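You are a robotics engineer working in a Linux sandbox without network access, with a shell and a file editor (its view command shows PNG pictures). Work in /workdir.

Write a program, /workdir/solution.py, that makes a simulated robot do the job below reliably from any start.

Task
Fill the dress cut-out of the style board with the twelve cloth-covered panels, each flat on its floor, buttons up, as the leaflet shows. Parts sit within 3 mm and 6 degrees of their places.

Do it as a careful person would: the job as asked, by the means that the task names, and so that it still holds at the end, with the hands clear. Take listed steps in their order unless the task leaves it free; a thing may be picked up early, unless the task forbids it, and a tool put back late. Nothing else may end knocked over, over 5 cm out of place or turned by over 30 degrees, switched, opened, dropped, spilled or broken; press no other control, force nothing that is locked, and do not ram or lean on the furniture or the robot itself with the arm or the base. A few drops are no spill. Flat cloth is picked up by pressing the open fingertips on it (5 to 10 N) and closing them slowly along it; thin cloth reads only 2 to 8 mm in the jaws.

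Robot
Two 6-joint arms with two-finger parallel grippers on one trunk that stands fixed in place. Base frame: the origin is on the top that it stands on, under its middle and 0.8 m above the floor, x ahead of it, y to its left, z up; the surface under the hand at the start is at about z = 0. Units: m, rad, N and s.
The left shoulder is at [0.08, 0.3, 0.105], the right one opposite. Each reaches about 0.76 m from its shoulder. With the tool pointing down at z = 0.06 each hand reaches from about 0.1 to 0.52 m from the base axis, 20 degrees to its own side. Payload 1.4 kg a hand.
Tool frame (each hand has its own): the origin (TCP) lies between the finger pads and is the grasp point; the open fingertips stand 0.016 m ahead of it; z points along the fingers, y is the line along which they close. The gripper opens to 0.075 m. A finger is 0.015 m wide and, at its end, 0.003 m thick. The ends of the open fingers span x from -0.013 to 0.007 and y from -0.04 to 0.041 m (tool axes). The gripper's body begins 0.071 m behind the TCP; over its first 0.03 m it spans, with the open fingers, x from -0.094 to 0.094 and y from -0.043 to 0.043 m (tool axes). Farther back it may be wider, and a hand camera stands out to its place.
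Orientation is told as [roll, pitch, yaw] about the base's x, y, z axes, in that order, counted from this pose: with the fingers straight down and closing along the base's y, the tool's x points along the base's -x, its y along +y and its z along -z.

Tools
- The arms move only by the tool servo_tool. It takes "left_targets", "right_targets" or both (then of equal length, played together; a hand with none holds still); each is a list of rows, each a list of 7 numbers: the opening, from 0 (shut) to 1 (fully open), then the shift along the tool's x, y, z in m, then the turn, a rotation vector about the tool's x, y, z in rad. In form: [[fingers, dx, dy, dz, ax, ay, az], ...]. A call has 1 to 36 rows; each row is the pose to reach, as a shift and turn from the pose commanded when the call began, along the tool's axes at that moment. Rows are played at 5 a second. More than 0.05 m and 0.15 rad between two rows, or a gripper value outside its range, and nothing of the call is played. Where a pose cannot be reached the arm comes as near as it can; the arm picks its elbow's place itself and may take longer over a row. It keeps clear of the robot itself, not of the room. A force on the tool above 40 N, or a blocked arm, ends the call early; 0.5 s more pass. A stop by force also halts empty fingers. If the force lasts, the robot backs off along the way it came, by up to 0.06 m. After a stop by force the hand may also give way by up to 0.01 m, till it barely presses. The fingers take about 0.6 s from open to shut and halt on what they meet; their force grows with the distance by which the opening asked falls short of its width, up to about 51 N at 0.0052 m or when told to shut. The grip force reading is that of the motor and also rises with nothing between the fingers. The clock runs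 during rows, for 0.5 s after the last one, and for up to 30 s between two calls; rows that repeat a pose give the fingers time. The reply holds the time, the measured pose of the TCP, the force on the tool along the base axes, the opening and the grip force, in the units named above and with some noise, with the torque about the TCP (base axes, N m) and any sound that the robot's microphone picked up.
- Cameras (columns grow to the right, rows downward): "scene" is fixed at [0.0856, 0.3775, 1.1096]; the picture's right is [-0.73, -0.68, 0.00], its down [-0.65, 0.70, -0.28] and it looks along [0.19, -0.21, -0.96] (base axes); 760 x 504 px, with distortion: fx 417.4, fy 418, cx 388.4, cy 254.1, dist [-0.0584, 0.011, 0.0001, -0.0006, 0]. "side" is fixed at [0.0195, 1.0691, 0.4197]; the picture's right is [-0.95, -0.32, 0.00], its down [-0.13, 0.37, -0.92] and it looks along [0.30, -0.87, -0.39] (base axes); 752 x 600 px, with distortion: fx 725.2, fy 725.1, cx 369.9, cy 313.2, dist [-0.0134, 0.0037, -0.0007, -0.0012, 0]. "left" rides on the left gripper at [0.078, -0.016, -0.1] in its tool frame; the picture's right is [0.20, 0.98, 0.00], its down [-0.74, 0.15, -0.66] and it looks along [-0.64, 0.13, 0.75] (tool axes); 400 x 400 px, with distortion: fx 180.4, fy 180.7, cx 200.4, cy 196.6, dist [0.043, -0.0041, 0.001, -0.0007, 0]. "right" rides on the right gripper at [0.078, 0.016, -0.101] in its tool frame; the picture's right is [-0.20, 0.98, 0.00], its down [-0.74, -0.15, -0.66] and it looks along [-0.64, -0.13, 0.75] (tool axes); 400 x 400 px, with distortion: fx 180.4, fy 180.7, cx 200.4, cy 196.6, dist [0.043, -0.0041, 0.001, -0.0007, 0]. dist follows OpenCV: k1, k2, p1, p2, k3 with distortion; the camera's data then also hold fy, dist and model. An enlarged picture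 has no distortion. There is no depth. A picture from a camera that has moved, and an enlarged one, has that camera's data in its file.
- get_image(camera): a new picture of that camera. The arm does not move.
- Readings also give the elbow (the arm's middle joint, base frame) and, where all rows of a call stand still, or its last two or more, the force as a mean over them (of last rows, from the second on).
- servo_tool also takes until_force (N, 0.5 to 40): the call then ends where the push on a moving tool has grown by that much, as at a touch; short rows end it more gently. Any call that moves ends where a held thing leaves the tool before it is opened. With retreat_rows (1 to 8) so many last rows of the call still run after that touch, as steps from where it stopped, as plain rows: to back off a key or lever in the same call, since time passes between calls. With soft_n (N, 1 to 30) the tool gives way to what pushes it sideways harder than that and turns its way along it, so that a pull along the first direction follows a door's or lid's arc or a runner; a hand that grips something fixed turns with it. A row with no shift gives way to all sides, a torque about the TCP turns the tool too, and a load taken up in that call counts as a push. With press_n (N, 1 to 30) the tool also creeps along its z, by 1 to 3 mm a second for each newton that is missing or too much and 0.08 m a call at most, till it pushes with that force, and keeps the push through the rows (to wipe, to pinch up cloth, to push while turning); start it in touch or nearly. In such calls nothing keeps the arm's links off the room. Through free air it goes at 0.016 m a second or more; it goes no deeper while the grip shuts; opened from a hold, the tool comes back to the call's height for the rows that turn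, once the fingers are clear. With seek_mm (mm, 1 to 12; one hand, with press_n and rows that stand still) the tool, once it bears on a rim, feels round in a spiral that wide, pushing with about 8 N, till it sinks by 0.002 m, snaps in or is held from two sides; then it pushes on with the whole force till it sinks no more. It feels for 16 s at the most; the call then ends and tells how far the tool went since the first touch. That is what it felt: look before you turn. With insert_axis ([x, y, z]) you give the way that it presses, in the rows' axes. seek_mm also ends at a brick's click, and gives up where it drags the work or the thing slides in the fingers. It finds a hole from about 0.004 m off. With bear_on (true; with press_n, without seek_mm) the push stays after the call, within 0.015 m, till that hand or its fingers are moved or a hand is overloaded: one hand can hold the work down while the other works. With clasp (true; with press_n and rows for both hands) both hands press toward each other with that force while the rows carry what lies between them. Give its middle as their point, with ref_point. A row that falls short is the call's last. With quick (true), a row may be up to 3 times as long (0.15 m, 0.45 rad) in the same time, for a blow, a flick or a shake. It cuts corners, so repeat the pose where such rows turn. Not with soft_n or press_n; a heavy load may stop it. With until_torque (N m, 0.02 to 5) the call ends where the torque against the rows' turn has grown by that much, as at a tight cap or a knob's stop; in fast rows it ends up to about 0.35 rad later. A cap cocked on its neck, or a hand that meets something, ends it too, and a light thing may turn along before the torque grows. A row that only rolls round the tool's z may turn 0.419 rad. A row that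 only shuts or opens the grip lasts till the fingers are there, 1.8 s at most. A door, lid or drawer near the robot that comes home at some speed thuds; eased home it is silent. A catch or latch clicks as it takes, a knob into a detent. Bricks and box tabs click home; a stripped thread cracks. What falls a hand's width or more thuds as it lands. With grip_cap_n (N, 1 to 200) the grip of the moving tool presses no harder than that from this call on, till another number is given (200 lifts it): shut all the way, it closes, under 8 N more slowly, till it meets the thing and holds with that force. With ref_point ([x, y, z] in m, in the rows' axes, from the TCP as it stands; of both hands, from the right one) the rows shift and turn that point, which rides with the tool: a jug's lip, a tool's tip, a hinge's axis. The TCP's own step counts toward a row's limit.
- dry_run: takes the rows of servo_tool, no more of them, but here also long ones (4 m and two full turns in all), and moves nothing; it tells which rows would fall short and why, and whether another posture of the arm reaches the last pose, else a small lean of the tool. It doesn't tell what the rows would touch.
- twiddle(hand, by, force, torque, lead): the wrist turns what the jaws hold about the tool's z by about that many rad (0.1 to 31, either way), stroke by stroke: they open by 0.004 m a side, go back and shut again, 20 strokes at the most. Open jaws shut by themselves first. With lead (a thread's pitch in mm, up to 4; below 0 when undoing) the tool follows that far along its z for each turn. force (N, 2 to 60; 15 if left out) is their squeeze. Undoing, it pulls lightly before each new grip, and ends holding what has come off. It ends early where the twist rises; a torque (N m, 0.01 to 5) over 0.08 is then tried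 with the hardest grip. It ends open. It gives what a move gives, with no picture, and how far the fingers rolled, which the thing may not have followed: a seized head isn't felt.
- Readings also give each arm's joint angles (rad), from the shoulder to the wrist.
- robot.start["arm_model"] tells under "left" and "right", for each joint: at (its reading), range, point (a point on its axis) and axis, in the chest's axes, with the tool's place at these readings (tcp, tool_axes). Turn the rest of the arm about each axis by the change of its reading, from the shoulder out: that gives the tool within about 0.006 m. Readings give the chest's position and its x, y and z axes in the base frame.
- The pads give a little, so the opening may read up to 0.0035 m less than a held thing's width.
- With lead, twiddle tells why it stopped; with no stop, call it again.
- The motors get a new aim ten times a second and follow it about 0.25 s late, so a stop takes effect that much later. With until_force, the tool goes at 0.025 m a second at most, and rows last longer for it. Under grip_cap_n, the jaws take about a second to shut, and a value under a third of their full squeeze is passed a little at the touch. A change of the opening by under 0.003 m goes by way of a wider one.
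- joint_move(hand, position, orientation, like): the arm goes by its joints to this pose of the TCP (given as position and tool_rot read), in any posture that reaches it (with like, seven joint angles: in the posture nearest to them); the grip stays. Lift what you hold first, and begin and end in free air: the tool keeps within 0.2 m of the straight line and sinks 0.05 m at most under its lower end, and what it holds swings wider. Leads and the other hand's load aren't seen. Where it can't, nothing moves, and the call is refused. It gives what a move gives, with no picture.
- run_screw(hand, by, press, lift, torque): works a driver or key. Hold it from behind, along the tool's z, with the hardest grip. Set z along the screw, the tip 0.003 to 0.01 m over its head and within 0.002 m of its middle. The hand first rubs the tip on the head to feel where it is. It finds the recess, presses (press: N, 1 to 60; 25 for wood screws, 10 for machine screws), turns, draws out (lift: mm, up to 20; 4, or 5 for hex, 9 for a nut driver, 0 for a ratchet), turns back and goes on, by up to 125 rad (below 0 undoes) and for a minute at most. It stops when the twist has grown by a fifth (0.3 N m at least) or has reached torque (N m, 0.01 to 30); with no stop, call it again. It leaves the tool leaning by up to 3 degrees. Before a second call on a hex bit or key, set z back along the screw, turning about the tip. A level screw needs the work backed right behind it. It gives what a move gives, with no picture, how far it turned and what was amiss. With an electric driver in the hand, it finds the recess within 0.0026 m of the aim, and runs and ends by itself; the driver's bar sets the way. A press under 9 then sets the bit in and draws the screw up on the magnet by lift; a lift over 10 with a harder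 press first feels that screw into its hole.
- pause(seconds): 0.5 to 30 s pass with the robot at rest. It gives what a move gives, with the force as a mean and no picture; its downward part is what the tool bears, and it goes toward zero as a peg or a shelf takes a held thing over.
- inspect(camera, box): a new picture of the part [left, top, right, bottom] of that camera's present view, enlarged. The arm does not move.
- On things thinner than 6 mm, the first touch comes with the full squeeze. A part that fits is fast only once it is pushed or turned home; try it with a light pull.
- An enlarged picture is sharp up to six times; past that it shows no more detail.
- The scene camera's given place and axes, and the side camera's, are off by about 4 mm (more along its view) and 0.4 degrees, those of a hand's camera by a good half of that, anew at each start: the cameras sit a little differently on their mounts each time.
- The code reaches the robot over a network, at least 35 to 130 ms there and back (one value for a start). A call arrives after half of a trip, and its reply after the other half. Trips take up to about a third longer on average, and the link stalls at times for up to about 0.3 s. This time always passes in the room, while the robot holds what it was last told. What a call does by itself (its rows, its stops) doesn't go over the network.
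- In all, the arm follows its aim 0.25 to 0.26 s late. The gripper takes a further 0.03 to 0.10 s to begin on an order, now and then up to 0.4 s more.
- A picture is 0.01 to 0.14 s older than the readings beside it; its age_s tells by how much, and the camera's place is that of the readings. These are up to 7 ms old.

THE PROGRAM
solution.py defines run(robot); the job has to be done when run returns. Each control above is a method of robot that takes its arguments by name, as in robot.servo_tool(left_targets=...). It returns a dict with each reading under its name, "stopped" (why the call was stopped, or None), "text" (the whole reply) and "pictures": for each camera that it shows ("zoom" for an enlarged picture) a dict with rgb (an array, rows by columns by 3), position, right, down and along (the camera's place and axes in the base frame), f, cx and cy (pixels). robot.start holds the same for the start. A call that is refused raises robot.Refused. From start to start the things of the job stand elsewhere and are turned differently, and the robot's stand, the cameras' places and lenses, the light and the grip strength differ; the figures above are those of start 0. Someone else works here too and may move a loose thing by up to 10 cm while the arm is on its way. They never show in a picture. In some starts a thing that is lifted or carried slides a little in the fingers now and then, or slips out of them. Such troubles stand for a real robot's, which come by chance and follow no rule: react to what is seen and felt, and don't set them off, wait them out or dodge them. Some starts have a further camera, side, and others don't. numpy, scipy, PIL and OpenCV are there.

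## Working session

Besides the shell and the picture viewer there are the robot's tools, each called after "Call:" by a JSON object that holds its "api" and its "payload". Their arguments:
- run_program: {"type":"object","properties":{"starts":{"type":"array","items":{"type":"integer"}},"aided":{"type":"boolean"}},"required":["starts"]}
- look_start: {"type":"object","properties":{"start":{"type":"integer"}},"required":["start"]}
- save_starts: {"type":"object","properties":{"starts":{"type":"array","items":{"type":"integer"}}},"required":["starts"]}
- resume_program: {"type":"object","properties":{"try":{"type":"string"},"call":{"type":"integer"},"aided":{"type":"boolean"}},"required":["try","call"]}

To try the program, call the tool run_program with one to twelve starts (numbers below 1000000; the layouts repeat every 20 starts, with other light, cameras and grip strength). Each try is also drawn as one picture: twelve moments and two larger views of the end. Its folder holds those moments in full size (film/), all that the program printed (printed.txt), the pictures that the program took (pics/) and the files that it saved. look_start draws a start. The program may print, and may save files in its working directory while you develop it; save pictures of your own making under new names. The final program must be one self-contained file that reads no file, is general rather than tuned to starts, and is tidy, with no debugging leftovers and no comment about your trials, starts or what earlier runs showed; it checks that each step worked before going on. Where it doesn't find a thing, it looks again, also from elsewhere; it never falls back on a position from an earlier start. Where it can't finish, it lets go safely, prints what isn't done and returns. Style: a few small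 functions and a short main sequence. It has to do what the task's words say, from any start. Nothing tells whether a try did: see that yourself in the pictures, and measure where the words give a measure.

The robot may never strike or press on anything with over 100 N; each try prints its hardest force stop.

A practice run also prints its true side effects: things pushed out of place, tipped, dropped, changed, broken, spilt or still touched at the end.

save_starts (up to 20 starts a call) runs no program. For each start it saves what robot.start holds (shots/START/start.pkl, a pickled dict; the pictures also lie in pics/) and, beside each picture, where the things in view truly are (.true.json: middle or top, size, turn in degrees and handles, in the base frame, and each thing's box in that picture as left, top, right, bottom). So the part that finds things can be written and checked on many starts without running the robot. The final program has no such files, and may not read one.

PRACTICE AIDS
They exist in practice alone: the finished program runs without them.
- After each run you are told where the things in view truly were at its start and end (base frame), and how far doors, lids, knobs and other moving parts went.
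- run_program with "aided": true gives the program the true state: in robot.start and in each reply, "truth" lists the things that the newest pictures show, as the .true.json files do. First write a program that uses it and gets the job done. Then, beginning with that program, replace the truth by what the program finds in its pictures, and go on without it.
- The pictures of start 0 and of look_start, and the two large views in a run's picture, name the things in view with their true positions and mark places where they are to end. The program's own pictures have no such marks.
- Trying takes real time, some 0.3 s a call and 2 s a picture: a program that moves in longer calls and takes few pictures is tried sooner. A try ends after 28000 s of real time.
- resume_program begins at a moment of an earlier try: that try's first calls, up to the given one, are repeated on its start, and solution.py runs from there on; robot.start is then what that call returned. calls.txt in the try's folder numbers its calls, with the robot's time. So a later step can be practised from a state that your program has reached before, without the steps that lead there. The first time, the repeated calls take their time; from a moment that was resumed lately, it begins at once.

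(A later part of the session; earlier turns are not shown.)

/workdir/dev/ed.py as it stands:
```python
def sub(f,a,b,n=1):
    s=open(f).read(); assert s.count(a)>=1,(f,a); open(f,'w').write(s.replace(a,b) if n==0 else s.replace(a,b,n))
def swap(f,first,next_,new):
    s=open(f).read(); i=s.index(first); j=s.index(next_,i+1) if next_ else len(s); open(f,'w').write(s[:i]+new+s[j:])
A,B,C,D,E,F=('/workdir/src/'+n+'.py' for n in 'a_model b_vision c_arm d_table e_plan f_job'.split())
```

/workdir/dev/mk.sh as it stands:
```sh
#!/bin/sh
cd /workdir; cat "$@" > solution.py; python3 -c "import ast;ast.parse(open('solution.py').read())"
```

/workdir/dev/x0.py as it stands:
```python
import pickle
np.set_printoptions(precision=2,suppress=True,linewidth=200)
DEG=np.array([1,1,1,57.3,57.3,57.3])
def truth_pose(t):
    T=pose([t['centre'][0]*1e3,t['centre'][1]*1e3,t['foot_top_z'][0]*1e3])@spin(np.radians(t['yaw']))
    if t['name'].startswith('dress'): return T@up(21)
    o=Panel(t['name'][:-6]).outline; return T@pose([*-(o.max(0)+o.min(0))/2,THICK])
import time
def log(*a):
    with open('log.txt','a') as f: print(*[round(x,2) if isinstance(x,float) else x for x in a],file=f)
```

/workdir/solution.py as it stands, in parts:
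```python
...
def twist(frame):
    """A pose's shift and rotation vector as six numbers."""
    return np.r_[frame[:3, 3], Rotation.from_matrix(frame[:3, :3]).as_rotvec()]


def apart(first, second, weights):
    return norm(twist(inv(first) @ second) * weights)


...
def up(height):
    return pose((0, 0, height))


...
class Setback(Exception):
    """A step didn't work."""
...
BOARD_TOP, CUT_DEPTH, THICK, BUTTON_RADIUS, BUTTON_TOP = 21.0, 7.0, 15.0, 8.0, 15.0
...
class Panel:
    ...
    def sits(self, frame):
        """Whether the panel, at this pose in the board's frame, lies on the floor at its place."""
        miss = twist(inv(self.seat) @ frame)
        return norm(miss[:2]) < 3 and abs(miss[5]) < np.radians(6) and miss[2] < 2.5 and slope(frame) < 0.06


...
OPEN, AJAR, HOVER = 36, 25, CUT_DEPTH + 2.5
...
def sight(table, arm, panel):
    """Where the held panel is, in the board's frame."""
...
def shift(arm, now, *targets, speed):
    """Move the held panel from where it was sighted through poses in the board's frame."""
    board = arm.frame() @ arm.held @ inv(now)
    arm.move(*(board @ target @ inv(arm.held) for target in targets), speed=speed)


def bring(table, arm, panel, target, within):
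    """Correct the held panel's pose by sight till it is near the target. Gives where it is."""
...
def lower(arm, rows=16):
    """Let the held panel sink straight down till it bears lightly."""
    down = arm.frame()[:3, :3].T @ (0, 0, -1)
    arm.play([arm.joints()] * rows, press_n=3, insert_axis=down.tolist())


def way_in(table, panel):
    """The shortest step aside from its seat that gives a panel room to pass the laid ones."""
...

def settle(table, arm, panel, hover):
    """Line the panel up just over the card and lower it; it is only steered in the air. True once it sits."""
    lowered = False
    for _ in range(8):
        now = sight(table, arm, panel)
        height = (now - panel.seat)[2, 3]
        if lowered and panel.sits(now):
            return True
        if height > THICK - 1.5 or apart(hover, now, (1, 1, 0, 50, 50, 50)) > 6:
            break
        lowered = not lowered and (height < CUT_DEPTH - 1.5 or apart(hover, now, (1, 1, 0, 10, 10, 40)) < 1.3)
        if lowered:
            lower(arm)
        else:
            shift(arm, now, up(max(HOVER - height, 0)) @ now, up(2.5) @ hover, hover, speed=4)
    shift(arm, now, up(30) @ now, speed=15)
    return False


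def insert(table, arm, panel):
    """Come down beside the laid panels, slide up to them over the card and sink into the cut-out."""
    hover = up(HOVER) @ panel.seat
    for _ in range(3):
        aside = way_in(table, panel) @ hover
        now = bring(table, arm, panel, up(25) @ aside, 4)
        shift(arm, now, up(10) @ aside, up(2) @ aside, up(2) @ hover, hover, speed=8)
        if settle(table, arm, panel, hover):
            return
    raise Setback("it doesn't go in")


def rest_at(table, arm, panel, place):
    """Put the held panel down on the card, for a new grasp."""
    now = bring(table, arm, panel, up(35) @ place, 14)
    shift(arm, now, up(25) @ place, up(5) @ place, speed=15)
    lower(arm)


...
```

```bash
cd /workdir; ls -d runs/0{17,20,23,24,25}_* | wc -l; grep -n -A40 "plan red gore" runs/023_start301/log.txt | grep -v "mark\|rim" | cut -c1-210 | head -30; cat > dev/t22.py <<'E'
import glob,re,collections,numpy as np,sys
np.set_printoptions(precision=1,suppress=True,linewidth=200)
H=collections.defaultdict(list)
for f in sorted(sum((glob.glob(f'/workdir/runs/{r}_*/log.txt') for r in sys.argv[1:]),[])):
    name=None; prev=None
    for l in open(f):
        if l.startswith('plan'):
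            w=l.split(); name=(w[1]+' '+w[2],w[3]) if w[4]=='seat' else None; prev=None
        if l.startswith('  sight') and name:
            v=np.array(re.search(r'\[([^\]]*)\]',l).group(1).split(),float)
            if prev is not None and prev[2]>22 and v[2]<22: H[name].append(v)
            prev=v
for k,v in sorted(H.items()):
    v=np.array(v); print(k,len(v),'mean',v.mean(0)[:3],'sd',v.std(0)[:3],'z',v[:,2].min(),np.sort(v[:,2])[-4:])
E
python3 dev/t22.py 017 020 023 024 025
```

```text
32
570:plan red gore right seat tilt 22 3.41 [ 0.95 -0.42  2.46  1.04 -0.38 -1.38] [1.15 0.78 1.02 0.99 0.16 0.45]
571-      call 36 [] ['t: 600.2'] [ 2.5 -5.2 -2.1] dq [ 9.3  -0.06  1.46  1.63 -4.73  0.6 ] q [ 1.82  0.06  1.77  1.2  -0.   -0.  ]
572-      call 4 [] ['t: 601.6'] [ 1.5  0.1 -2.1] dq [-0.38 -1.71  1.48  1.05  0.69  6.59] q [1.85 0.06 1.77 1.21 0.   0.  ]
573-      call 36 [] ['t: 609.5'] [3.1 1.7 2. ] dq [ 0.33 -5.67 -3.84 -0.44  8.15  0.27] q [ 0.91 -0.44  2.26  1.28 -0.38 -1.43]
574-      call 1 [] ['t: 610.3'] [-2.4  0.1  0.9] dq [-0.66  9.27 -4.63  4.55  3.75 -1.9 ] q [ 0.91 -0.44  2.26  1.28 -0.38 -1.43]
575-   find red gore 0.93
576- spot 0.55 0.96 0.3 0.96
577- seen [-0.68  0.55 -8.73 -0.23  0.18 -0.1 ] 10.77
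578-      call 12 [] ['t: 613.5'] [ 0.7 -0.9  3.1] dq [  7.04  -4.16   4.93 -11.41  -3.26   6.22] q [ 0.96 -0.42  2.43  1.07 -0.38 -1.37]
579- near [ 0.63  1.46  0.92  0.04 -0.01 -0.37] -0.01
580-SETBACK red gore it doesn't show between the fingers
581-      call 2 [] ['t: 615.0'] [0.7 1.9 1.4] dq [-8.14 -0.78 -0.59  1.4  -2.04 -1.08] q [ 0.97 -0.42  2.44  1.06 -0.38 -1.37]
582-      call 11 [] ['t: 617.8'] [ 1.   0.4 -3.7] dq [ 6.37 -1.45  1.01  0.69 -0.05 -0.68] q [ 0.96 -0.45  2.27  1.25 -0.39 -1.37]
583-      call 2 [] ['t: 618.8'] [0.1 0.9 0.2] dq [-3.05 -0.47  0.5  -0.03  0.1   0.94] q [1.85 0.06 1.77 1.21 0.   0.01]
584-      call 5 [] ['t: 620.4'] [ 0.2  0.5 -0.9] dq [-0.  0. -0. -0. -0. -0.] q [1.85 0.06 1.77 1.21 0.   0.01]
585:plan red gore right seat tilt 22 3.32 [ 0.96 -0.4   2.48  1.   -0.38 -1.37] [1.15 0.78 1.02 0.99 0.16 0.45]
586-      call 6 [] ['t: 622.4'] [-0.3  1.1  2.2] dq [-8.44  0.71  1.01  2.31 -1.77 -6.15] q [ 0.92 -0.44  2.29  1.25 -0.38 -1.42]
587-   find red gore 0.66
588-   find red gore 0.81
589-SETBACK red gore it isn't where it was
590-      call 2 [] ['t: 626.8'] [-3.1 -0.5 -2.4] dq [-0.78 10.97 -1.42  3.2  -0.75 -1.79] q [ 0.91 -0.44  2.29  1.25 -0.39 -1.43]
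591-      call 6 [] ['t: 628.6'] [ 1.2 -0.2 -2.2] dq [  4.39 -12.86  -0.45   0.88   0.76  -1.46] q [ 0.91 -0.43  2.26  1.28 -0.39 -1.43]
592-      call 2 [] ['t: 629.7'] [-0.2 -0.5  0.5] dq [ 0.   -0.01 -0.39  0.4   0.    0.  ] q [1.85 0.06 1.77 1.21 0.   0.01]
593-      call 5 [] ['t: 631.3'] [-0.7  0.7 -0.5] dq [0. 0. 0. 0. 0. 0.] q [1.85 0.06 1.77 1.21 0.   0.01]
594:plan red gore right seat tilt 34 6.17 [ 1.2  -0.25  2.4   0.79 -0.53 -1.25] [1.16 0.55 1.46 0.55 0.16 0.27]
595-      call 13 [] ['t: 634.7'] [ 1.4 -0.4 -0.3] dq [  7.13   1.49   1.23 -11.7   11.8   14.84] q [ 1.15 -0.31  2.23  1.05 -0.54 -1.3 ]
596-   find red gore 0.93
597- spot 0.3 0.95 0.16 0.95
598- seen [-4.52  4.89 -1.53 -0.18  3.03  2.51] 12.28
599-      call 11 [] ['t: 637.7'] [ 1.2 -0.1  2.3] dq [-2.2   4.65 -4.61  2.83 -5.85 -4.74] q [ 1.18 -0.21  2.32  0.89 -0.59 -1.31]
('blue gore', 'left') 28 mean [ 0.5 -0.1  9.2] sd [1.2 0.6 0.8] z 7.49 [10.2 10.4 10.7 11.1]
('blue gore', 'right') 3 mean [0.3 0.2 8.7] sd [0.5 0.9 2.3] z 5.58 [ 5.6  9.4 11.1]
('blue sleeve', 'left') 31 mean [ 0.3 -0.2  7.8] sd [1.4 0.9 1.8] z 3.58 [10.2 10.3 10.6 10.7]
('green gore', 'left') 30 mean [-0.5  0.3  9.6] sd [1.  0.6 1.1] z 6.89 [10.7 10.7 11.4 11.9]
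('green sleeve', 'left') 30 mean [-0.3 -0.2  7.1] sd [0.9 0.5 1.6] z 3.26 [ 8.7  9.2 10.  10. ]
('orange peplum', 'left') 28 mean [-0.3  0.1  9.4] sd [1.  0.7 1. ] z 6.45 [10.4 10.4 10.5 11.2]
('orange peplum', 'right') 3 mean [1.7 1.7 7.3] sd [1.2 0.6 2.2] z 4.19 [4.2 8.6 9.2]
('pink bodice', 'left') 31 mean [0.3 0.2 9.3] sd [0.5 0.6 1.5] z 5.83 [11.  11.4 12.3 12.6]
('pink flounce', 'left') 27 mean [-0.2  0.4  8.8] sd [0.7 0.6 0.8] z 6.71 [ 9.7  9.7  9.9 10.3]
('pink flounce', 'right') 3 mean [-0.2 -1.3 10.3] sd [0.3 1.3 0.6] z 9.56 [ 9.6 10.3 11.1]
('purple waistband', 'left') 30 mean [-0.4  0.1 10.5] sd [0.9 0.6 1.3] z 6.35 [11.8 12.6 12.6 12.7]
('red gore', 'left') 25 mean [ 0.5 -0.   9.3] sd [0.8 0.6 0.6] z 8.14 [ 9.9 10.  10.2 10.8]
('red gore', 'right') 4 mean [-0.6  0.5 10.1] sd [0.3 1.3 2.9] z 5.58 [ 5.6  9.7 11.8 13.5]
('teal peplum', 'left') 31 mean [-0.2 -0.1  9.6] sd [0.7 0.8 1.7] z 5.41 [11.5 12.1 12.2 14.3]
('yellow bodice', 'left') 30 mean [-0.1 -0.2  7. ] sd [1.  0.8 1.7] z 3.96 [ 9.2  9.2  9.7 10. ]
('yellow flounce', 'left') 29 mean [ 0.1 -0.1  9.3] sd [0.8 0.6 0.8] z 7.37 [10.2 10.4 10.5 11.5]
```

```bash
cd /workdir; cp solution.py dev/final_v43.py; cp -r src dev/src_v43; cd dev; python3 - <<'E'
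from ed import *
swap(F,'def settle','def rest_at','''def settle(table, arm, panel, hover):
    """Line the panel up just over the card and lower it; it is only steered in the air. Gives where it is."""
    lowered = False
    for _ in range(8):
        now = sight(table, arm, panel)
        height = (now - panel.seat)[2, 3]
        if lowered: log(' LOWERED', panel.name, panel.sits(now))
        astray = height > THICK - 1.5 or apart(hover, now, (1, 1, 0, 50, 50, 50)) > 6
        if astray or (lowered and panel.sits(now)):
            break
        lowered = not lowered and (height < CUT_DEPTH - 1.5 or apart(hover, now, (1, 1, 0, 10, 10, 40)) < 1.3)
        if lowered:
            lower(arm)
        else:
            shift(arm, now, up(max(HOVER - height, 0)) @ now, up(2.5) @ hover, hover, speed=4)
    return now


def insert(table, arm, panel):
    """Come down beside the laid panels, slide up to them over the card and sink into the cut-out."""
    hover = aim = up(HOVER) @ panel.seat
    for _ in range(3):
        aside = way_in(table, panel)
        now = bring(table, arm, panel, up(25) @ aside @ hover, 4)
        shift(arm, now, up(10) @ aside @ aim, up(2) @ aside @ aim, up(2) @ aim, aim, speed=8)
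        now = settle(table, arm, panel, hover)
        if panel.sits(now):
            return
        log(' AGAIN', panel.name, twist(inv(panel.seat) @ now) * DEG)
        aim = up(np.clip((aim - now)[2, 3], -3.5, 0)) @ hover
        shift(arm, now, up(30) @ now, speed=15)
    raise Setback("it doesn't go in")


''')
E
cd ..; dev/mk.sh src/*.py dev/x0.py
```

```text
(no output)
```

Call:
{"api": "run_program", "payload": {"starts": [421,430,431,432,433,434,435,436,437,438,439]}}

```text
start 421: the program ran to its end; ended at 739 s after 311 calls; force stops 0; side effects: none; picture: runs/028_start421/film.png
truly, at the start (base frame, m): dress style board middle [0.332, 0.16, 0.011], turned -90.0 degrees; pink bodice panel middle [0.426, -0.042, 0.024], turned -84.0 degrees; yellow bodice panel middle [0.24, 0.36, 0.024], turned -98.0 degrees; green sleeve panel middle [0.329, -0.125, 0.024], turned -55.0 degrees; blue sleeve panel middle [0.333, 0.447, 0.024], turned -115.0 degrees; purple waistband panel middle [0.328, 0.356, 0.024], turned -96.0 degrees; orange peplum panel middle [0.43, -0.128, 0.024], turned -10.0 degrees; teal peplum panel middle [0.34, 0.54, 0.015], turned 79.0 degrees; blue gore panel middle [0.23, -0.132, 0.024], turned -100.0 degrees; red gore panel middle [0.134, -0.144, 0.015], turned 6.0 degrees; green gore panel middle [0.439, 0.356, 0.024], turned -85.0 degrees; yellow flounce panel middle [0.424, 0.448, 0.024], turned -5.0 degrees; pink flounce panel middle [0.228, -0.044, 0.024], turned 174.0 degrees; yellow tailor chalk middle [0.326, -0.362, 0.004], turned -70.0 degrees; first panel board middle [0.332, 0.407, 0.007], turned -90.0 degrees; pattern weight middle [0.33, -0.48, 0.02], turned -90.0 degrees
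truly, at the end (base frame, m): dress style board middle [0.332, 0.16, 0.011], turned -90.0 degrees; pink bodice panel middle [0.424, 0.186, 0.029], turned -90.0 degrees; yellow bodice panel middle [0.424, 0.135, 0.029], turned -90.0 degrees; green sleeve panel middle [0.433, 0.235, 0.029], turned -90.0 degrees; blue sleeve panel middle [0.433, 0.085, 0.029], turned -90.0 degrees; purple waistband panel middle [0.367, 0.16, 0.029], turned -90.0 degrees; orange peplum panel middle [0.332, 0.195, 0.029], turned -90.0 degrees; teal peplum panel middle [0.333, 0.126, 0.029], turned -90.0 degrees; blue gore panel middle [0.277, 0.199, 0.029], turned -90.0 degrees; red gore panel middle [0.278, 0.162, 0.029], turned -90.0 degrees; green gore panel middle [0.278, 0.122, 0.029], turned -90.0 degrees; yellow flounce panel middle [0.217, 0.208, 0.029], turned -90.0 degrees; pink flounce panel middle [0.22, 0.113, 0.029], turned -90.0 degrees; yellow tailor chalk middle [0.326, -0.362, 0.004], turned -70.0 degrees; pattern weight middle [0.33, -0.48, 0.02], turned -90.0 degrees; green tape measure middle [0.206, -0.41, 0.002], its own corners [[0.167, -0.347, 0.0], [0.221, -0.318, 0.0], [0.203, -0.323, 0.0], [0.149, -0.353, 0.0]], 97% lying open
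All twelve panels sit in the cut-out.

start 430: the program ran to its end; ended at 814 s after 342 calls; force stops 0; side effects: none; picture: runs/028_start430/film.png
truly, at the start (base frame, m): dress style board middle [0.382, 0.26, 0.011], turned -90.0 degrees; pink bodice panel middle [0.381, -0.046, 0.024], turned -96.0 degrees; yellow bodice panel middle [0.222, 0.644, 0.015], turned -44.0 degrees; green sleeve panel middle [0.546, -0.2, 0.015], turned 176.0 degrees; blue sleeve panel middle [0.421, 0.496, 0.024], turned 66.0 degrees; purple waistband panel middle [0.183, 0.538, 0.015], turned 13.0 degrees; orange peplum panel middle [0.639, -0.063, 0.015], turned 168.0 degrees; teal peplum panel middle [0.509, 0.496, 0.024], turned 83.0 degrees; blue gore panel middle [0.274, -0.05, 0.024], turned 117.0 degrees; red gore panel middle [0.186, -0.042, 0.015], turned 7.0 degrees; green gore panel middle [0.352, 0.642, 0.015], turned -86.0 degrees; yellow flounce panel middle [0.495, 0.643, 0.015], turned 179.0 degrees; pink flounce panel middle [0.278, 0.056, 0.024], turned 174.0 degrees; yellow tailor chalk middle [0.376, -0.262, 0.004], turned -70.0 degrees; pattern weight middle [0.38, -0.38, 0.02], turned -90.0 degrees; green tape measure middle [0.256, -0.31, 0.002], its own corners [[0.217, -0.247, 0.0], [0.271, -0.218, 0.0], [0.253, -0.223, 0.0], [0.199, -0.253, 0.0]], 97% lying open
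truly, at the end (base frame, m): dress style board middle [0.382, 0.26, 0.011], turned -90.0 degrees; pink bodice panel middle [0.474, 0.287, 0.029], turned -90.0 degrees; yellow bodice panel middle [0.473, 0.235, 0.029], turned -90.0 degrees; green sleeve panel middle [0.483, 0.336, 0.029], turned -90.0 degrees; blue sleeve panel middle [0.483, 0.184, 0.029], turned -90.0 degrees; purple waistband panel middle [0.416, 0.259, 0.029], turned -90.0 degrees; orange peplum panel middle [0.383, 0.294, 0.029], turned -90.0 degrees; teal peplum panel middle [0.384, 0.227, 0.029], turned -90.0 degrees; blue gore panel middle [0.327, 0.297, 0.029], turned -90.0 degrees; red gore panel middle [0.328, 0.259, 0.029], turned -90.0 degrees; green gore panel middle [0.326, 0.222, 0.029], turned -90.0 degrees; yellow flounce panel middle [0.267, 0.308, 0.029], turned -90.0 degrees; pink flounce panel middle [0.268, 0.213, 0.029], turned -90.0 degrees; pattern weight middle [0.38, -0.38, 0.02], turned -90.0 degrees; green tape measure middle [0.256, -0.31, 0.002], its own corners [[0.217, -0.247, 0.0], [0.271, -0.218, 0.0], [0.253, -0.223, 0.0], [0.199, -0.253, 0.0]], 97% lying open; pattern weight middle [0.4, -0.465, 0.02], turned -90.0 degrees
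All twelve panels sit in the cut-out.

start 431: the program ran to its end; ended at 804 s after 337 calls; force stops 0; side effects: none; picture: runs/028_start431/film.png
truly, at the start (base frame, m): dress style board middle [0.382, 0.16, 0.011], turned -90.0 degrees; pink bodice panel middle [0.506, -0.117, 0.024], turned 10.0 degrees; yellow bodice panel middle [0.29, 0.36, 0.024], turned -98.0 degrees; green sleeve panel middle [0.379, -0.125, 0.024], turned -55.0 degrees; blue sleeve panel middle [0.661, 0.467, 0.015], turned 149.0 degrees; purple waistband panel middle [0.18, 0.34, 0.015], turned -14.0 degrees; orange peplum panel middle [0.509, -0.24, 0.015], turned 136.0 degrees; teal peplum panel middle [0.276, 0.446, 0.024], turned -165.0 degrees; blue gore panel middle [0.28, -0.132, 0.024], turned -100.0 degrees; red gore panel middle [0.375, -0.04, 0.024], turned -78.0 degrees; green gore panel middle [0.49, 0.356, 0.024], turned -85.0 degrees; yellow flounce panel middle [0.474, 0.448, 0.024], turned -5.0 degrees; pink flounce panel middle [0.278, -0.044, 0.024], turned 174.0 degrees; yellow tailor chalk middle [0.376, -0.362, 0.004], turned -70.0 degrees; first panel board middle [0.382, 0.407, 0.007], turned -90.0 degrees; pattern weight middle [0.38, -0.48, 0.02], turned -90.0 degrees
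truly, at the end (base frame, m): dress style board middle [0.382, 0.16, 0.011], turned -90.0 degrees; pink bodice panel middle [0.474, 0.185, 0.029], turned -90.0 degrees; yellow bodice panel middle [0.474, 0.134, 0.029], turned -90.0 degrees; green sleeve panel middle [0.484, 0.235, 0.029], turned -90.0 degrees; blue sleeve panel middle [0.483, 0.085, 0.029], turned -90.0 degrees; purple waistband panel middle [0.417, 0.161, 0.029], turned -90.0 degrees; orange peplum panel middle [0.383, 0.194, 0.029], turned -90.0 degrees; teal peplum panel middle [0.383, 0.126, 0.029], turned -90.0 degrees; blue gore panel middle [0.327, 0.198, 0.029], turned -90.0 degrees; red gore panel middle [0.327, 0.16, 0.029], turned -90.0 degrees; green gore panel middle [0.328, 0.122, 0.029], turned -90.0 degrees; yellow flounce panel middle [0.269, 0.208, 0.029], turned -90.0 degrees; pink flounce panel middle [0.269, 0.113, 0.029], turned -90.0 degrees; green tape measure middle [0.256, -0.41, 0.002], its own corners [[0.217, -0.347, 0.0], [0.271, -0.318, 0.0], [0.253, -0.323, 0.0], [0.199, -0.353, 0.0]], 97% lying open; yellow tailor chalk middle [0.376, -0.362, 0.004], turned -70.0 degrees; pattern weight middle [0.38, -0.48, 0.02], turned -90.0 degrees
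All twelve panels sit in the cut-out.

start 432: the program ran to its end; ended at 775 s after 323 calls; force stops 0; side effects: none; picture: runs/028_start432/film.png
truly, at the start (base frame, m): dress style board middle [0.332, 0.21, 0.011], turned -90.0 degrees; pink bodice panel middle [0.426, 0.008, 0.024], turned -84.0 degrees; yellow bodice panel middle [0.24, 0.39, 0.024], turned -98.0 degrees; green sleeve panel middle [0.617, -0.083, 0.015], turned -180.0 degrees; blue sleeve panel middle [0.294, 0.475, 0.024], turned -169.0 degrees; purple waistband panel middle [0.34, 0.387, 0.024], turned -10.0 degrees; orange peplum panel middle [0.528, -0.228, 0.015], turned -3.0 degrees; teal peplum panel middle [0.3, 0.589, 0.015], turned -72.0 degrees; blue gore panel middle [0.282, -0.084, 0.024], turned -175.0 degrees; red gore panel middle [0.325, 0.01, 0.024], turned -78.0 degrees; green gore panel middle [0.439, 0.386, 0.024], turned -85.0 degrees; yellow flounce panel middle [0.424, 0.478, 0.024], turned -5.0 degrees; pink flounce panel middle [0.228, 0.006, 0.024], turned 174.0 degrees; yellow tailor chalk middle [0.326, -0.312, 0.004], turned -70.0 degrees; first panel board middle [0.332, 0.437, 0.007], turned -90.0 degrees; pattern weight middle [0.33, -0.43, 0.02], turned -90.0 degrees
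truly, at the end (base frame, m): dress style board middle [0.332, 0.21, 0.011], turned -90.0 degrees; pink bodice panel middle [0.424, 0.236, 0.029], turned -90.0 degrees; yellow bodice panel middle [0.423, 0.185, 0.029], turned -90.0 degrees; green sleeve panel middle [0.433, 0.286, 0.029], turned -90.0 degrees; blue sleeve panel middle [0.434, 0.134, 0.029], turned -90.0 degrees; purple waistband panel middle [0.366, 0.211, 0.029], turned -90.0 degrees; orange peplum panel middle [0.333, 0.244, 0.029], turned -90.0 degrees; teal peplum panel middle [0.332, 0.177, 0.029], turned -90.0 degrees; blue gore panel middle [0.278, 0.248, 0.029], turned -90.0 degrees; red gore panel middle [0.278, 0.21, 0.029], turned -90.0 degrees; green gore panel middle [0.278, 0.172, 0.029], turned -90.0 degrees; yellow flounce panel middle [0.218, 0.256, 0.029], turned -90.0 degrees; pink flounce panel middle [0.218, 0.161, 0.029], turned -90.0 degrees; pattern weight middle [0.33, -0.43, 0.02], turned -90.0 degrees; yellow tailor chalk middle [0.326, -0.312, 0.004], turned -70.0 degrees; pattern weight middle [0.35, -0.515, 0.02], turned -90.0 degrees
All twelve panels sit in the cut-out.

start 433: the program ran to its end; ended at 737 s after 324 calls; force stops 0; side effects: none; picture: runs/028_start433/film.png
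truly, at the start (base frame, m): dress style board middle [0.326, 0.212, 0.011], turned -90.0 degrees; pink bodice panel middle [0.426, 0.008, 0.024], turned -84.0 degrees; yellow bodice panel middle [0.211, 0.455, 0.024], turned -176.0 degrees; green sleeve panel middle [0.329, -0.075, 0.024], turned -55.0 degrees; blue sleeve panel middle [0.363, 0.603, 0.015], turned 92.0 degrees; purple waistband panel middle [0.282, 0.528, 0.024], turned 0.0 degrees; orange peplum panel middle [0.481, -0.215, 0.015], turned -54.0 degrees; teal peplum panel middle [0.269, 0.598, 0.015], turned -163.0 degrees; blue gore panel middle [0.23, -0.082, 0.024], turned -100.0 degrees; red gore panel middle [0.325, 0.01, 0.024], turned -78.0 degrees; green gore panel middle [0.419, 0.394, 0.024], turned -90.0 degrees; yellow flounce panel middle [0.306, 0.468, 0.024], turned 168.0 degrees; pink flounce panel middle [0.228, 0.006, 0.024], turned 174.0 degrees; yellow tailor chalk middle [0.326, -0.312, 0.004], turned -70.0 degrees; first panel board middle [0.332, 0.457, 0.007], turned -90.0 degrees; pattern weight middle [0.33, -0.43, 0.02], turned -90.0 degrees
truly, at the end (base frame, m): dress style board middle [0.326, 0.212, 0.011], turned -90.0 degrees; pink bodice panel middle [0.418, 0.238, 0.029], turned -90.0 degrees; yellow bodice panel middle [0.418, 0.187, 0.029], turned -89.0 degrees; green sleeve panel middle [0.427, 0.287, 0.029], turned -90.0 degrees; blue sleeve panel middle [0.428, 0.137, 0.029], turned -89.0 degrees; purple waistband panel middle [0.36, 0.212, 0.029], turned -89.0 degrees; orange peplum panel middle [0.327, 0.245, 0.029], turned -90.0 degrees; teal peplum panel middle [0.328, 0.179, 0.029], turned -90.0 degrees; blue gore panel middle [0.272, 0.25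, 0.029], turned -89.0 degrees; red gore panel middle [0.272, 0.211, 0.029], turned -89.0 degrees; green gore panel middle [0.273, 0.173, 0.029], turned -89.0 degrees; yellow flounce panel middle [0.211, 0.258, 0.029], turned -90.0 degrees; pink flounce panel middle [0.213, 0.163, 0.029], turned -89.0 degrees; pattern weight middle [0.33, -0.43, 0.02], turned -90.0 degrees; yellow tailor chalk middle [0.326, -0.312, 0.004], turned -70.0 degrees; green tape measure middle [0.206, -0.36, 0.002], its own corners [[0.167, -0.297, 0.0], [0.221, -0.268, 0.0], [0.203, -0.273, 0.0], [0.149, -0.303, 0.0]], 97% lying open
orange peplum: it doesn't show between the fingers
orange peplum: it needs another grasp where it lies now
All twelve panels sit in the cut-out.

start 434: the program ran to its end; ended at 776 s after 326 calls; force stops 0; side effects: none; picture: runs/028_start434/film.png
truly, at the start (base frame, m): dress style board middle [0.382, 0.21, 0.011], turned -90.0 degrees; pink bodice panel middle [0.404, 0.02, 0.024], turned 97.0 degrees; yellow bodice panel middle [0.335, 0.374, 0.024], turned 95.0 degrees; green sleeve panel middle [0.379, -0.075, 0.024], turned -55.0 degrees; blue sleeve panel middle [0.347, 0.475, 0.024], turned -28.0 degrees; purple waistband panel middle [0.379, 0.592, 0.015], turned -46.0 degrees; orange peplum panel middle [0.48, -0.078, 0.024], turned -10.0 degrees; teal peplum panel middle [0.201, 0.586, 0.015], turned 69.0 degrees; blue gore panel middle [0.28, -0.082, 0.024], turned -100.0 degrees; red gore panel middle [0.488, -0.23, 0.015], turned 114.0 degrees; green gore panel middle [0.439, 0.393, 0.024], turned 42.0 degrees; yellow flounce panel middle [0.474, 0.478, 0.024], turned -5.0 degrees; pink flounce panel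 middle [0.278, 0.006, 0.024], turned 174.0 degrees; yellow tailor chalk middle [0.376, -0.312, 0.004], turned -70.0 degrees; pattern weight middle [0.38, -0.43, 0.02], turned -90.0 degrees; first panel board middle [0.382, 0.437, 0.007], turned -90.0 degrees
truly, at the end (base frame, m): dress style board middle [0.382, 0.21, 0.011], turned -90.0 degrees; pink bodice panel middle [0.473, 0.236, 0.029], turned -90.0 degrees; yellow bodice panel middle [0.474, 0.184, 0.029], turned -90.0 degrees; green sleeve panel middle [0.484, 0.284, 0.029], turned -90.0 degrees; blue sleeve panel middle [0.483, 0.135, 0.029], turned -90.0 degrees; purple waistband panel middle [0.417, 0.209, 0.029], turned -89.0 degrees; orange peplum panel middle [0.383, 0.244, 0.029], turned -90.0 degrees; teal peplum panel middle [0.383, 0.176, 0.029], turned -91.0 degrees; blue gore panel middle [0.327, 0.248, 0.029], turned -90.0 degrees; red gore panel middle [0.328, 0.21, 0.029], turned -90.0 degrees; green gore panel middle [0.327, 0.171, 0.029], turned -90.0 degrees; yellow flounce panel middle [0.268, 0.258, 0.029], turned -90.0 degrees; pink flounce panel middle [0.268, 0.163, 0.029], turned -90.0 degrees; pattern weight middle [0.38, -0.43, 0.02], turned -90.0 degrees; green tape measure middle [0.256, -0.36, 0.002], its own corners [[0.217, -0.297, 0.0], [0.271, -0.268, 0.0], [0.253, -0.273, 0.0], [0.199, -0.303, 0.0]], 97% lying open; yellow tailor chalk middle [0.376, -0.312, 0.004], turned -70.0 degrees
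All twelve panels sit in the cut-out.

start 435: the program ran to its end; ended at 756 s after 317 calls; force stops 0; side effects: none; picture: runs/028_start435/film.png
truly, at the start (base frame, m): dress style board middle [0.332, 0.21, 0.011], turned -90.0 degrees; pink bodice panel middle [0.426, 0.008, 0.024], turned -84.0 degrees; yellow bodice panel middle [0.414, 0.582, 0.015], turned 88.0 degrees; green sleeve panel middle [0.329, -0.075, 0.024], turned -55.0 degrees; blue sleeve panel middle [0.333, 0.497, 0.024], turned -115.0 degrees; purple waistband panel middle [0.26, 0.411, 0.024], turned -29.0 degrees; orange peplum panel middle [0.43, -0.078, 0.024], turned -10.0 degrees; teal peplum panel middle [0.127, 0.424, 0.015], turned -166.0 degrees; blue gore panel middle [0.23, -0.082, 0.024], turned -100.0 degrees; red gore panel middle [0.495, -0.224, 0.015], turned 94.0 degrees; green gore panel middle [0.439, 0.406, 0.024], turned -85.0 degrees; yellow flounce panel middle [0.424, 0.498, 0.024], turned -5.0 degrees; pink flounce panel middle [0.228, 0.006, 0.024], turned 174.0 degrees; yellow tailor chalk middle [0.326, -0.312, 0.004], turned -70.0 degrees; first panel board middle [0.332, 0.457, 0.007], turned -90.0 degrees; pattern weight middle [0.33, -0.43, 0.02], turned -90.0 degrees
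truly, at the end (base frame, m): dress style board middle [0.332, 0.21, 0.011], turned -90.0 degrees; pink bodice panel middle [0.424, 0.235, 0.029], turned -90.0 degrees; yellow bodice panel middle [0.423, 0.184, 0.029], turned -90.0 degrees; green sleeve panel middle [0.434, 0.284, 0.029], turned -90.0 degrees; blue sleeve panel middle [0.434, 0.134, 0.029], turned -90.0 degrees; purple waistband panel middle [0.366, 0.209, 0.029], turned -90.0 degrees; orange peplum panel middle [0.332, 0.244, 0.029], turned -90.0 degrees; teal peplum panel middle [0.332, 0.177, 0.029], turned -90.0 degrees; blue gore panel middle [0.276, 0.247, 0.029], turned -90.0 degrees; red gore panel middle [0.278, 0.209, 0.029], turned -90.0 degrees; green gore panel middle [0.278, 0.172, 0.029], turned -90.0 degrees; yellow flounce panel middle [0.218, 0.257, 0.029], turned -90.0 degrees; pink flounce panel middle [0.218, 0.163, 0.029], turned -90.0 degrees; pattern weight middle [0.33, -0.43, 0.02], turned -90.0 degrees; yellow tailor chalk middle [0.326, -0.312, 0.004], turned -70.0 degrees; pattern weight middle [0.35, -0.515, 0.02], turned -90.0 degrees
All twelve panels sit in the cut-out.

start 436: the program ran to its end; ended at 1130 s after 488 calls; force stops 0; side effects: none; picture: runs/028_start436/film.png
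truly, at the start (base frame, m): dress style board middle [0.332, 0.21, 0.011], turned -90.0 degrees; pink bodice panel middle [0.439, -0.04, 0.024], turned 101.0 degrees; yellow bodice panel middle [0.24, 0.41, 0.024], turned -98.0 degrees; green sleeve panel middle [0.245, -0.082, 0.024], turned -47.0 degrees; blue sleeve panel middle [0.137, 0.439, 0.015], turned -174.0 degrees; purple waistband panel middle [0.34, 0.407, 0.024], turned -10.0 degrees; orange peplum panel middle [0.361, -0.214, 0.015], turned 109.0 degrees; teal peplum panel middle [0.212, 0.602, 0.015], turned -151.0 degrees; blue gore panel middle [0.13, -0.039, 0.015], turned 4.0 degrees; red gore panel middle [0.325, 0.01, 0.024], turned -78.0 degrees; green gore panel middle [0.312, 0.598, 0.015], turned 76.0 degrees; yellow flounce panel middle [0.45, 0.42, 0.024], turned 74.0 degrees; pink flounce panel middle [0.228, 0.006, 0.024], turned 174.0 degrees; yellow tailor chalk middle [0.326, -0.312, 0.004], turned -70.0 degrees; pattern weight middle [0.33, -0.43, 0.02], turned -90.0 degrees; first panel board middle [0.332, 0.457, 0.007], turned -90.0 degrees
truly, at the end (base frame, m): dress style board middle [0.332, 0.21, 0.011], turned -90.0 degrees; pink bodice panel middle [0.424, 0.236, 0.029], turned -90.0 degrees; yellow bodice panel middle [0.424, 0.184, 0.029], turned -90.0 degrees; green sleeve panel middle [0.433, 0.285, 0.029], turned -91.0 degrees; blue sleeve panel middle [0.433, 0.136, 0.029], turned -90.0 degrees; purple waistband panel middle [0.366, 0.211, 0.029], turned -89.0 degrees; orange peplum panel middle [0.332, 0.244, 0.029], turned -90.0 degrees; teal peplum panel middle [0.333, 0.176, 0.029], turned -90.0 degrees; blue gore panel middle [0.277, 0.249, 0.029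], turned -90.0 degrees; red gore panel middle [0.277, 0.211, 0.029], turned -90.0 degrees; green gore panel middle [0.277, 0.172, 0.029], turned -90.0 degrees; yellow flounce panel middle [0.219, 0.258, 0.029], turned -90.0 degrees; pink flounce panel middle [0.218, 0.163, 0.029], turned -90.0 degrees; pattern weight middle [0.33, -0.43, 0.02], turned -90.0 degrees; yellow tailor chalk middle [0.326, -0.312, 0.004], turned -70.0 degrees; green tape measure middle [0.206, -0.36, 0.002], its own corners [[0.167, -0.297, 0.0], [0.221, -0.268, 0.0], [0.203, -0.273, 0.0], [0.149, -0.303, 0.0]], 97% lying open
All twelve panels sit in the cut-out.

start 437: the program ran to its end; ended at 830 s after 351 calls; force stops 0; side effects: none; picture: runs/028_start437/film.png
truly, at the start (base frame, m): dress style board middle [0.382, 0.16, 0.011], turned -90.0 degrees; pink bodice panel middle [0.496, -0.241, 0.015], turned -100.0 degrees; yellow bodice panel middle [0.281, 0.409, 0.024], turned 48.0 degrees; green sleeve panel middle [0.379, -0.125, 0.024], turned -55.0 degrees; blue sleeve panel middle [0.684, 0.463, 0.015], turned 48.0 degrees; purple waistband panel middle [0.39, 0.357, 0.024], turned -10.0 degrees; orange peplum panel middle [0.501, -0.1, 0.024], turned -76.0 degrees; teal peplum panel middle [0.291, 0.561, 0.015], turned -8.0 degrees; blue gore panel middle [0.28, -0.132, 0.024], turned -100.0 degrees; red gore panel middle [0.389, -0.026, 0.024], turned -106.0 degrees; green gore panel middle [0.489, 0.356, 0.024], turned -85.0 degrees; yellow flounce panel middle [0.474, 0.448, 0.024], turned -5.0 degrees; pink flounce panel middle [0.278, -0.044, 0.024], turned 174.0 degrees; yellow tailor chalk middle [0.376, -0.362, 0.004], turned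 -70.0 degrees; first panel board middle [0.382, 0.407, 0.007], turned -90.0 degrees; pattern weight middle [0.38, -0.48, 0.02], turned -90.0 degrees
truly, at the end (base frame, m): dress style board middle [0.382, 0.16, 0.011], turned -90.0 degrees; pink bodice panel middle [0.474, 0.185, 0.029], turned -90.0 degrees; yellow bodice panel middle [0.474, 0.134, 0.029], turned -90.0 degrees; green sleeve panel middle [0.484, 0.235, 0.029], turned -90.0 degrees; blue sleeve panel middle [0.484, 0.084, 0.029], turned -90.0 degrees; purple waistband panel middle [0.417, 0.16, 0.029], turned -90.0 degrees; orange peplum panel middle [0.383, 0.194, 0.029], turned -90.0 degrees; teal peplum panel middle [0.383, 0.126, 0.029], turned -90.0 degrees; blue gore panel middle [0.328, 0.199, 0.029], turned -90.0 degrees; red gore panel middle [0.328, 0.16, 0.029], turned -90.0 degrees; green gore panel middle [0.329, 0.122, 0.029], turned -90.0 degrees; yellow flounce panel middle [0.268, 0.208, 0.029], turned -90.0 degrees; pink flounce panel middle [0.268, 0.112, 0.029], turned -90.0 degrees; green tape measure middle [0.256, -0.41, 0.002], its own corners [[0.217, -0.347, 0.0], [0.271, -0.318, 0.0], [0.253, -0.323, 0.0], [0.199, -0.353, 0.0]], 97% lying open; yellow tailor chalk middle [0.376, -0.362, 0.004], turned -70.0 degrees; pattern weight middle [0.38, -0.48, 0.02], turned -90.0 degrees
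green gore: it needs another grasp where it lies now
All twelve panels sit in the cut-out.

start 438: the program ran to its end; ended at 866 s after 343 calls; force stops 0; side effects: none; picture: runs/028_start438/film.png
truly, at the start (base frame, m): dress style board middle [0.332, 0.06, 0.011], turned -90.0 degrees; pink bodice panel middle [0.426, -0.142, 0.024], turned -84.0 degrees; yellow bodice panel middle [0.24, 0.26, 0.024], turned -98.0 degrees; green sleeve panel middle [0.333, -0.244, 0.024], turned 33.0 degrees; blue sleeve panel middle [0.333, 0.347, 0.024], turned -115.0 degrees; purple waistband panel middle [0.141, 0.234, 0.015], turned 59.0 degrees; orange peplum panel middle [0.48, -0.3, 0.015], turned -41.0 degrees; teal peplum panel middle [0.216, 0.448, 0.015], turned 146.0 degrees; blue gore panel middle [0.208, -0.243, 0.024], turned -176.0 degrees; red gore panel middle [0.325, -0.14, 0.024], turned -78.0 degrees; green gore panel middle [0.44, 0.256, 0.024], turned -85.0 degrees; yellow flounce panel middle [0.424, 0.348, 0.024], turned -5.0 degrees; pink flounce panel middle [0.228, -0.144, 0.024], turned 174.0 degrees; first panel board middle [0.332, 0.307, 0.007], turned -90.0 degrees; second panel board middle [0.332, -0.187, 0.007], turned -90.0 degrees; yellow tailor chalk middle [0.326, -0.462, 0.004], turned -70.0 degrees
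truly, at the end (base frame, m): dress style board middle [0.332, 0.06, 0.011], turned -90.0 degrees; pink bodice panel middle [0.424, 0.087, 0.029], turned -90.0 degrees; yellow bodice panel middle [0.424, 0.035, 0.029], turned -90.0 degrees; green sleeve panel middle [0.433, 0.136, 0.029], turned -90.0 degrees; blue sleeve panel middle [0.433, -0.014, 0.029], turned -90.0 degrees; purple waistband panel middle [0.367, 0.061, 0.029], turned -91.0 degrees; orange peplum panel middle [0.333, 0.094, 0.029], turned -90.0 degrees; teal peplum panel middle [0.333, 0.027, 0.029], turned -90.0 degrees; blue gore panel middle [0.278, 0.099, 0.029], turned -90.0 degrees; red gore panel middle [0.278, 0.061, 0.029], turned -89.0 degrees; green gore panel middle [0.278, 0.022, 0.029], turned -90.0 degrees; yellow flounce panel middle [0.218, 0.109, 0.029], turned -90.0 degrees; pink flounce panel middle [0.219, 0.014, 0.029], turned -90.0 degrees; yellow tailor chalk middle [0.326, -0.462, 0.004], turned -70.0 degrees; green tape measure middle [0.206, -0.51, 0.002], its own corners [[0.167, -0.447, 0.0], [0.221, -0.418, 0.0], [0.203, -0.423, 0.0], [0.149, -0.453, 0.0]], 97% lying open; pattern weight middle [0.33, -0.58, 0.02], turned -90.0 degrees
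purple waistband: the fingers don't hold its button
pink flounce: it isn't where it was
All twelve panels sit in the cut-out.

start 439: the program ran to its end; ended at 868 s after 364 calls; force stops 0; side effects: none; picture: runs/028_start439/film.png
truly, at the start (base frame, m): dress style board middle [0.382, 0.11, 0.011], turned -90.0 degrees; pink bodice panel middle [0.476, -0.092, 0.024], turned -84.0 degrees; yellow bodice panel middle [0.29, 0.31, 0.024], turned -98.0 degrees; green sleeve panel middle [0.443, -0.193, 0.024], turned -64.0 degrees; blue sleeve panel middle [0.383, 0.397, 0.024], turned -115.0 degrees; purple waistband panel middle [0.39, 0.307, 0.024], turned -10.0 degrees; orange peplum panel middle [0.603, -0.169, 0.015], turned -106.0 degrees; teal peplum panel middle [0.249, 0.408, 0.024], turned 90.0 degrees; blue gore panel middle [0.465, -0.334, 0.015], turned 93.0 degrees; red gore panel middle [0.375, -0.09, 0.024], turned -78.0 degrees; green gore panel middle [0.464, 0.498, 0.015], turned 64.0 degrees; yellow flounce panel middle [0.474, 0.398, 0.024], turned -5.0 degrees; pink flounce panel middle [0.278, -0.094, 0.024], turned 174.0 degrees; first panel board middle [0.382, 0.357, 0.007], turned -90.0 degrees; yellow tailor chalk middle [0.376, -0.412, 0.004], turned -70.0 degrees; second panel board middle [0.382, -0.137, 0.007], turned -90.0 degrees
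truly, at the end (base frame, m): dress style board middle [0.382, 0.11, 0.011], turned -90.0 degrees; pink bodice panel middle [0.474, 0.135, 0.029], turned -90.0 degrees; yellow bodice panel middle [0.474, 0.084, 0.029], turned -90.0 degrees; green sleeve panel middle [0.483, 0.186, 0.029], turned -90.0 degrees; blue sleeve panel middle [0.484, 0.035, 0.029], turned -90.0 degrees; purple waistband panel middle [0.417, 0.11, 0.029], turned -90.0 degrees; orange peplum panel middle [0.383, 0.145, 0.029], turned -90.0 degrees; teal peplum panel middle [0.383, 0.076, 0.029], turned -90.0 degrees; blue gore panel middle [0.328, 0.148, 0.029], turned -90.0 degrees; red gore panel middle [0.327, 0.109, 0.029], turned -90.0 degrees; green gore panel middle [0.327, 0.071, 0.029], turned -90.0 degrees; yellow flounce panel middle [0.269, 0.157, 0.029], turned -90.0 degrees; pink flounce panel middle [0.269, 0.062, 0.029], turned -90.0 degrees; yellow tailor chalk middle [0.376, -0.412, 0.004], turned -70.0 degrees; green tape measure middle [0.256, -0.46, 0.002], its own corners [[0.217, -0.397, 0.0], [0.271, -0.368, 0.0], [0.253, -0.373, 0.0], [0.199, -0.403, 0.0]], 97% lying open; pattern weight middle [0.38, -0.53, 0.02], turned -90.0 degrees
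pink bodice: it needs another grasp where it lies now
All twelve panels sit in the cut-out.
```

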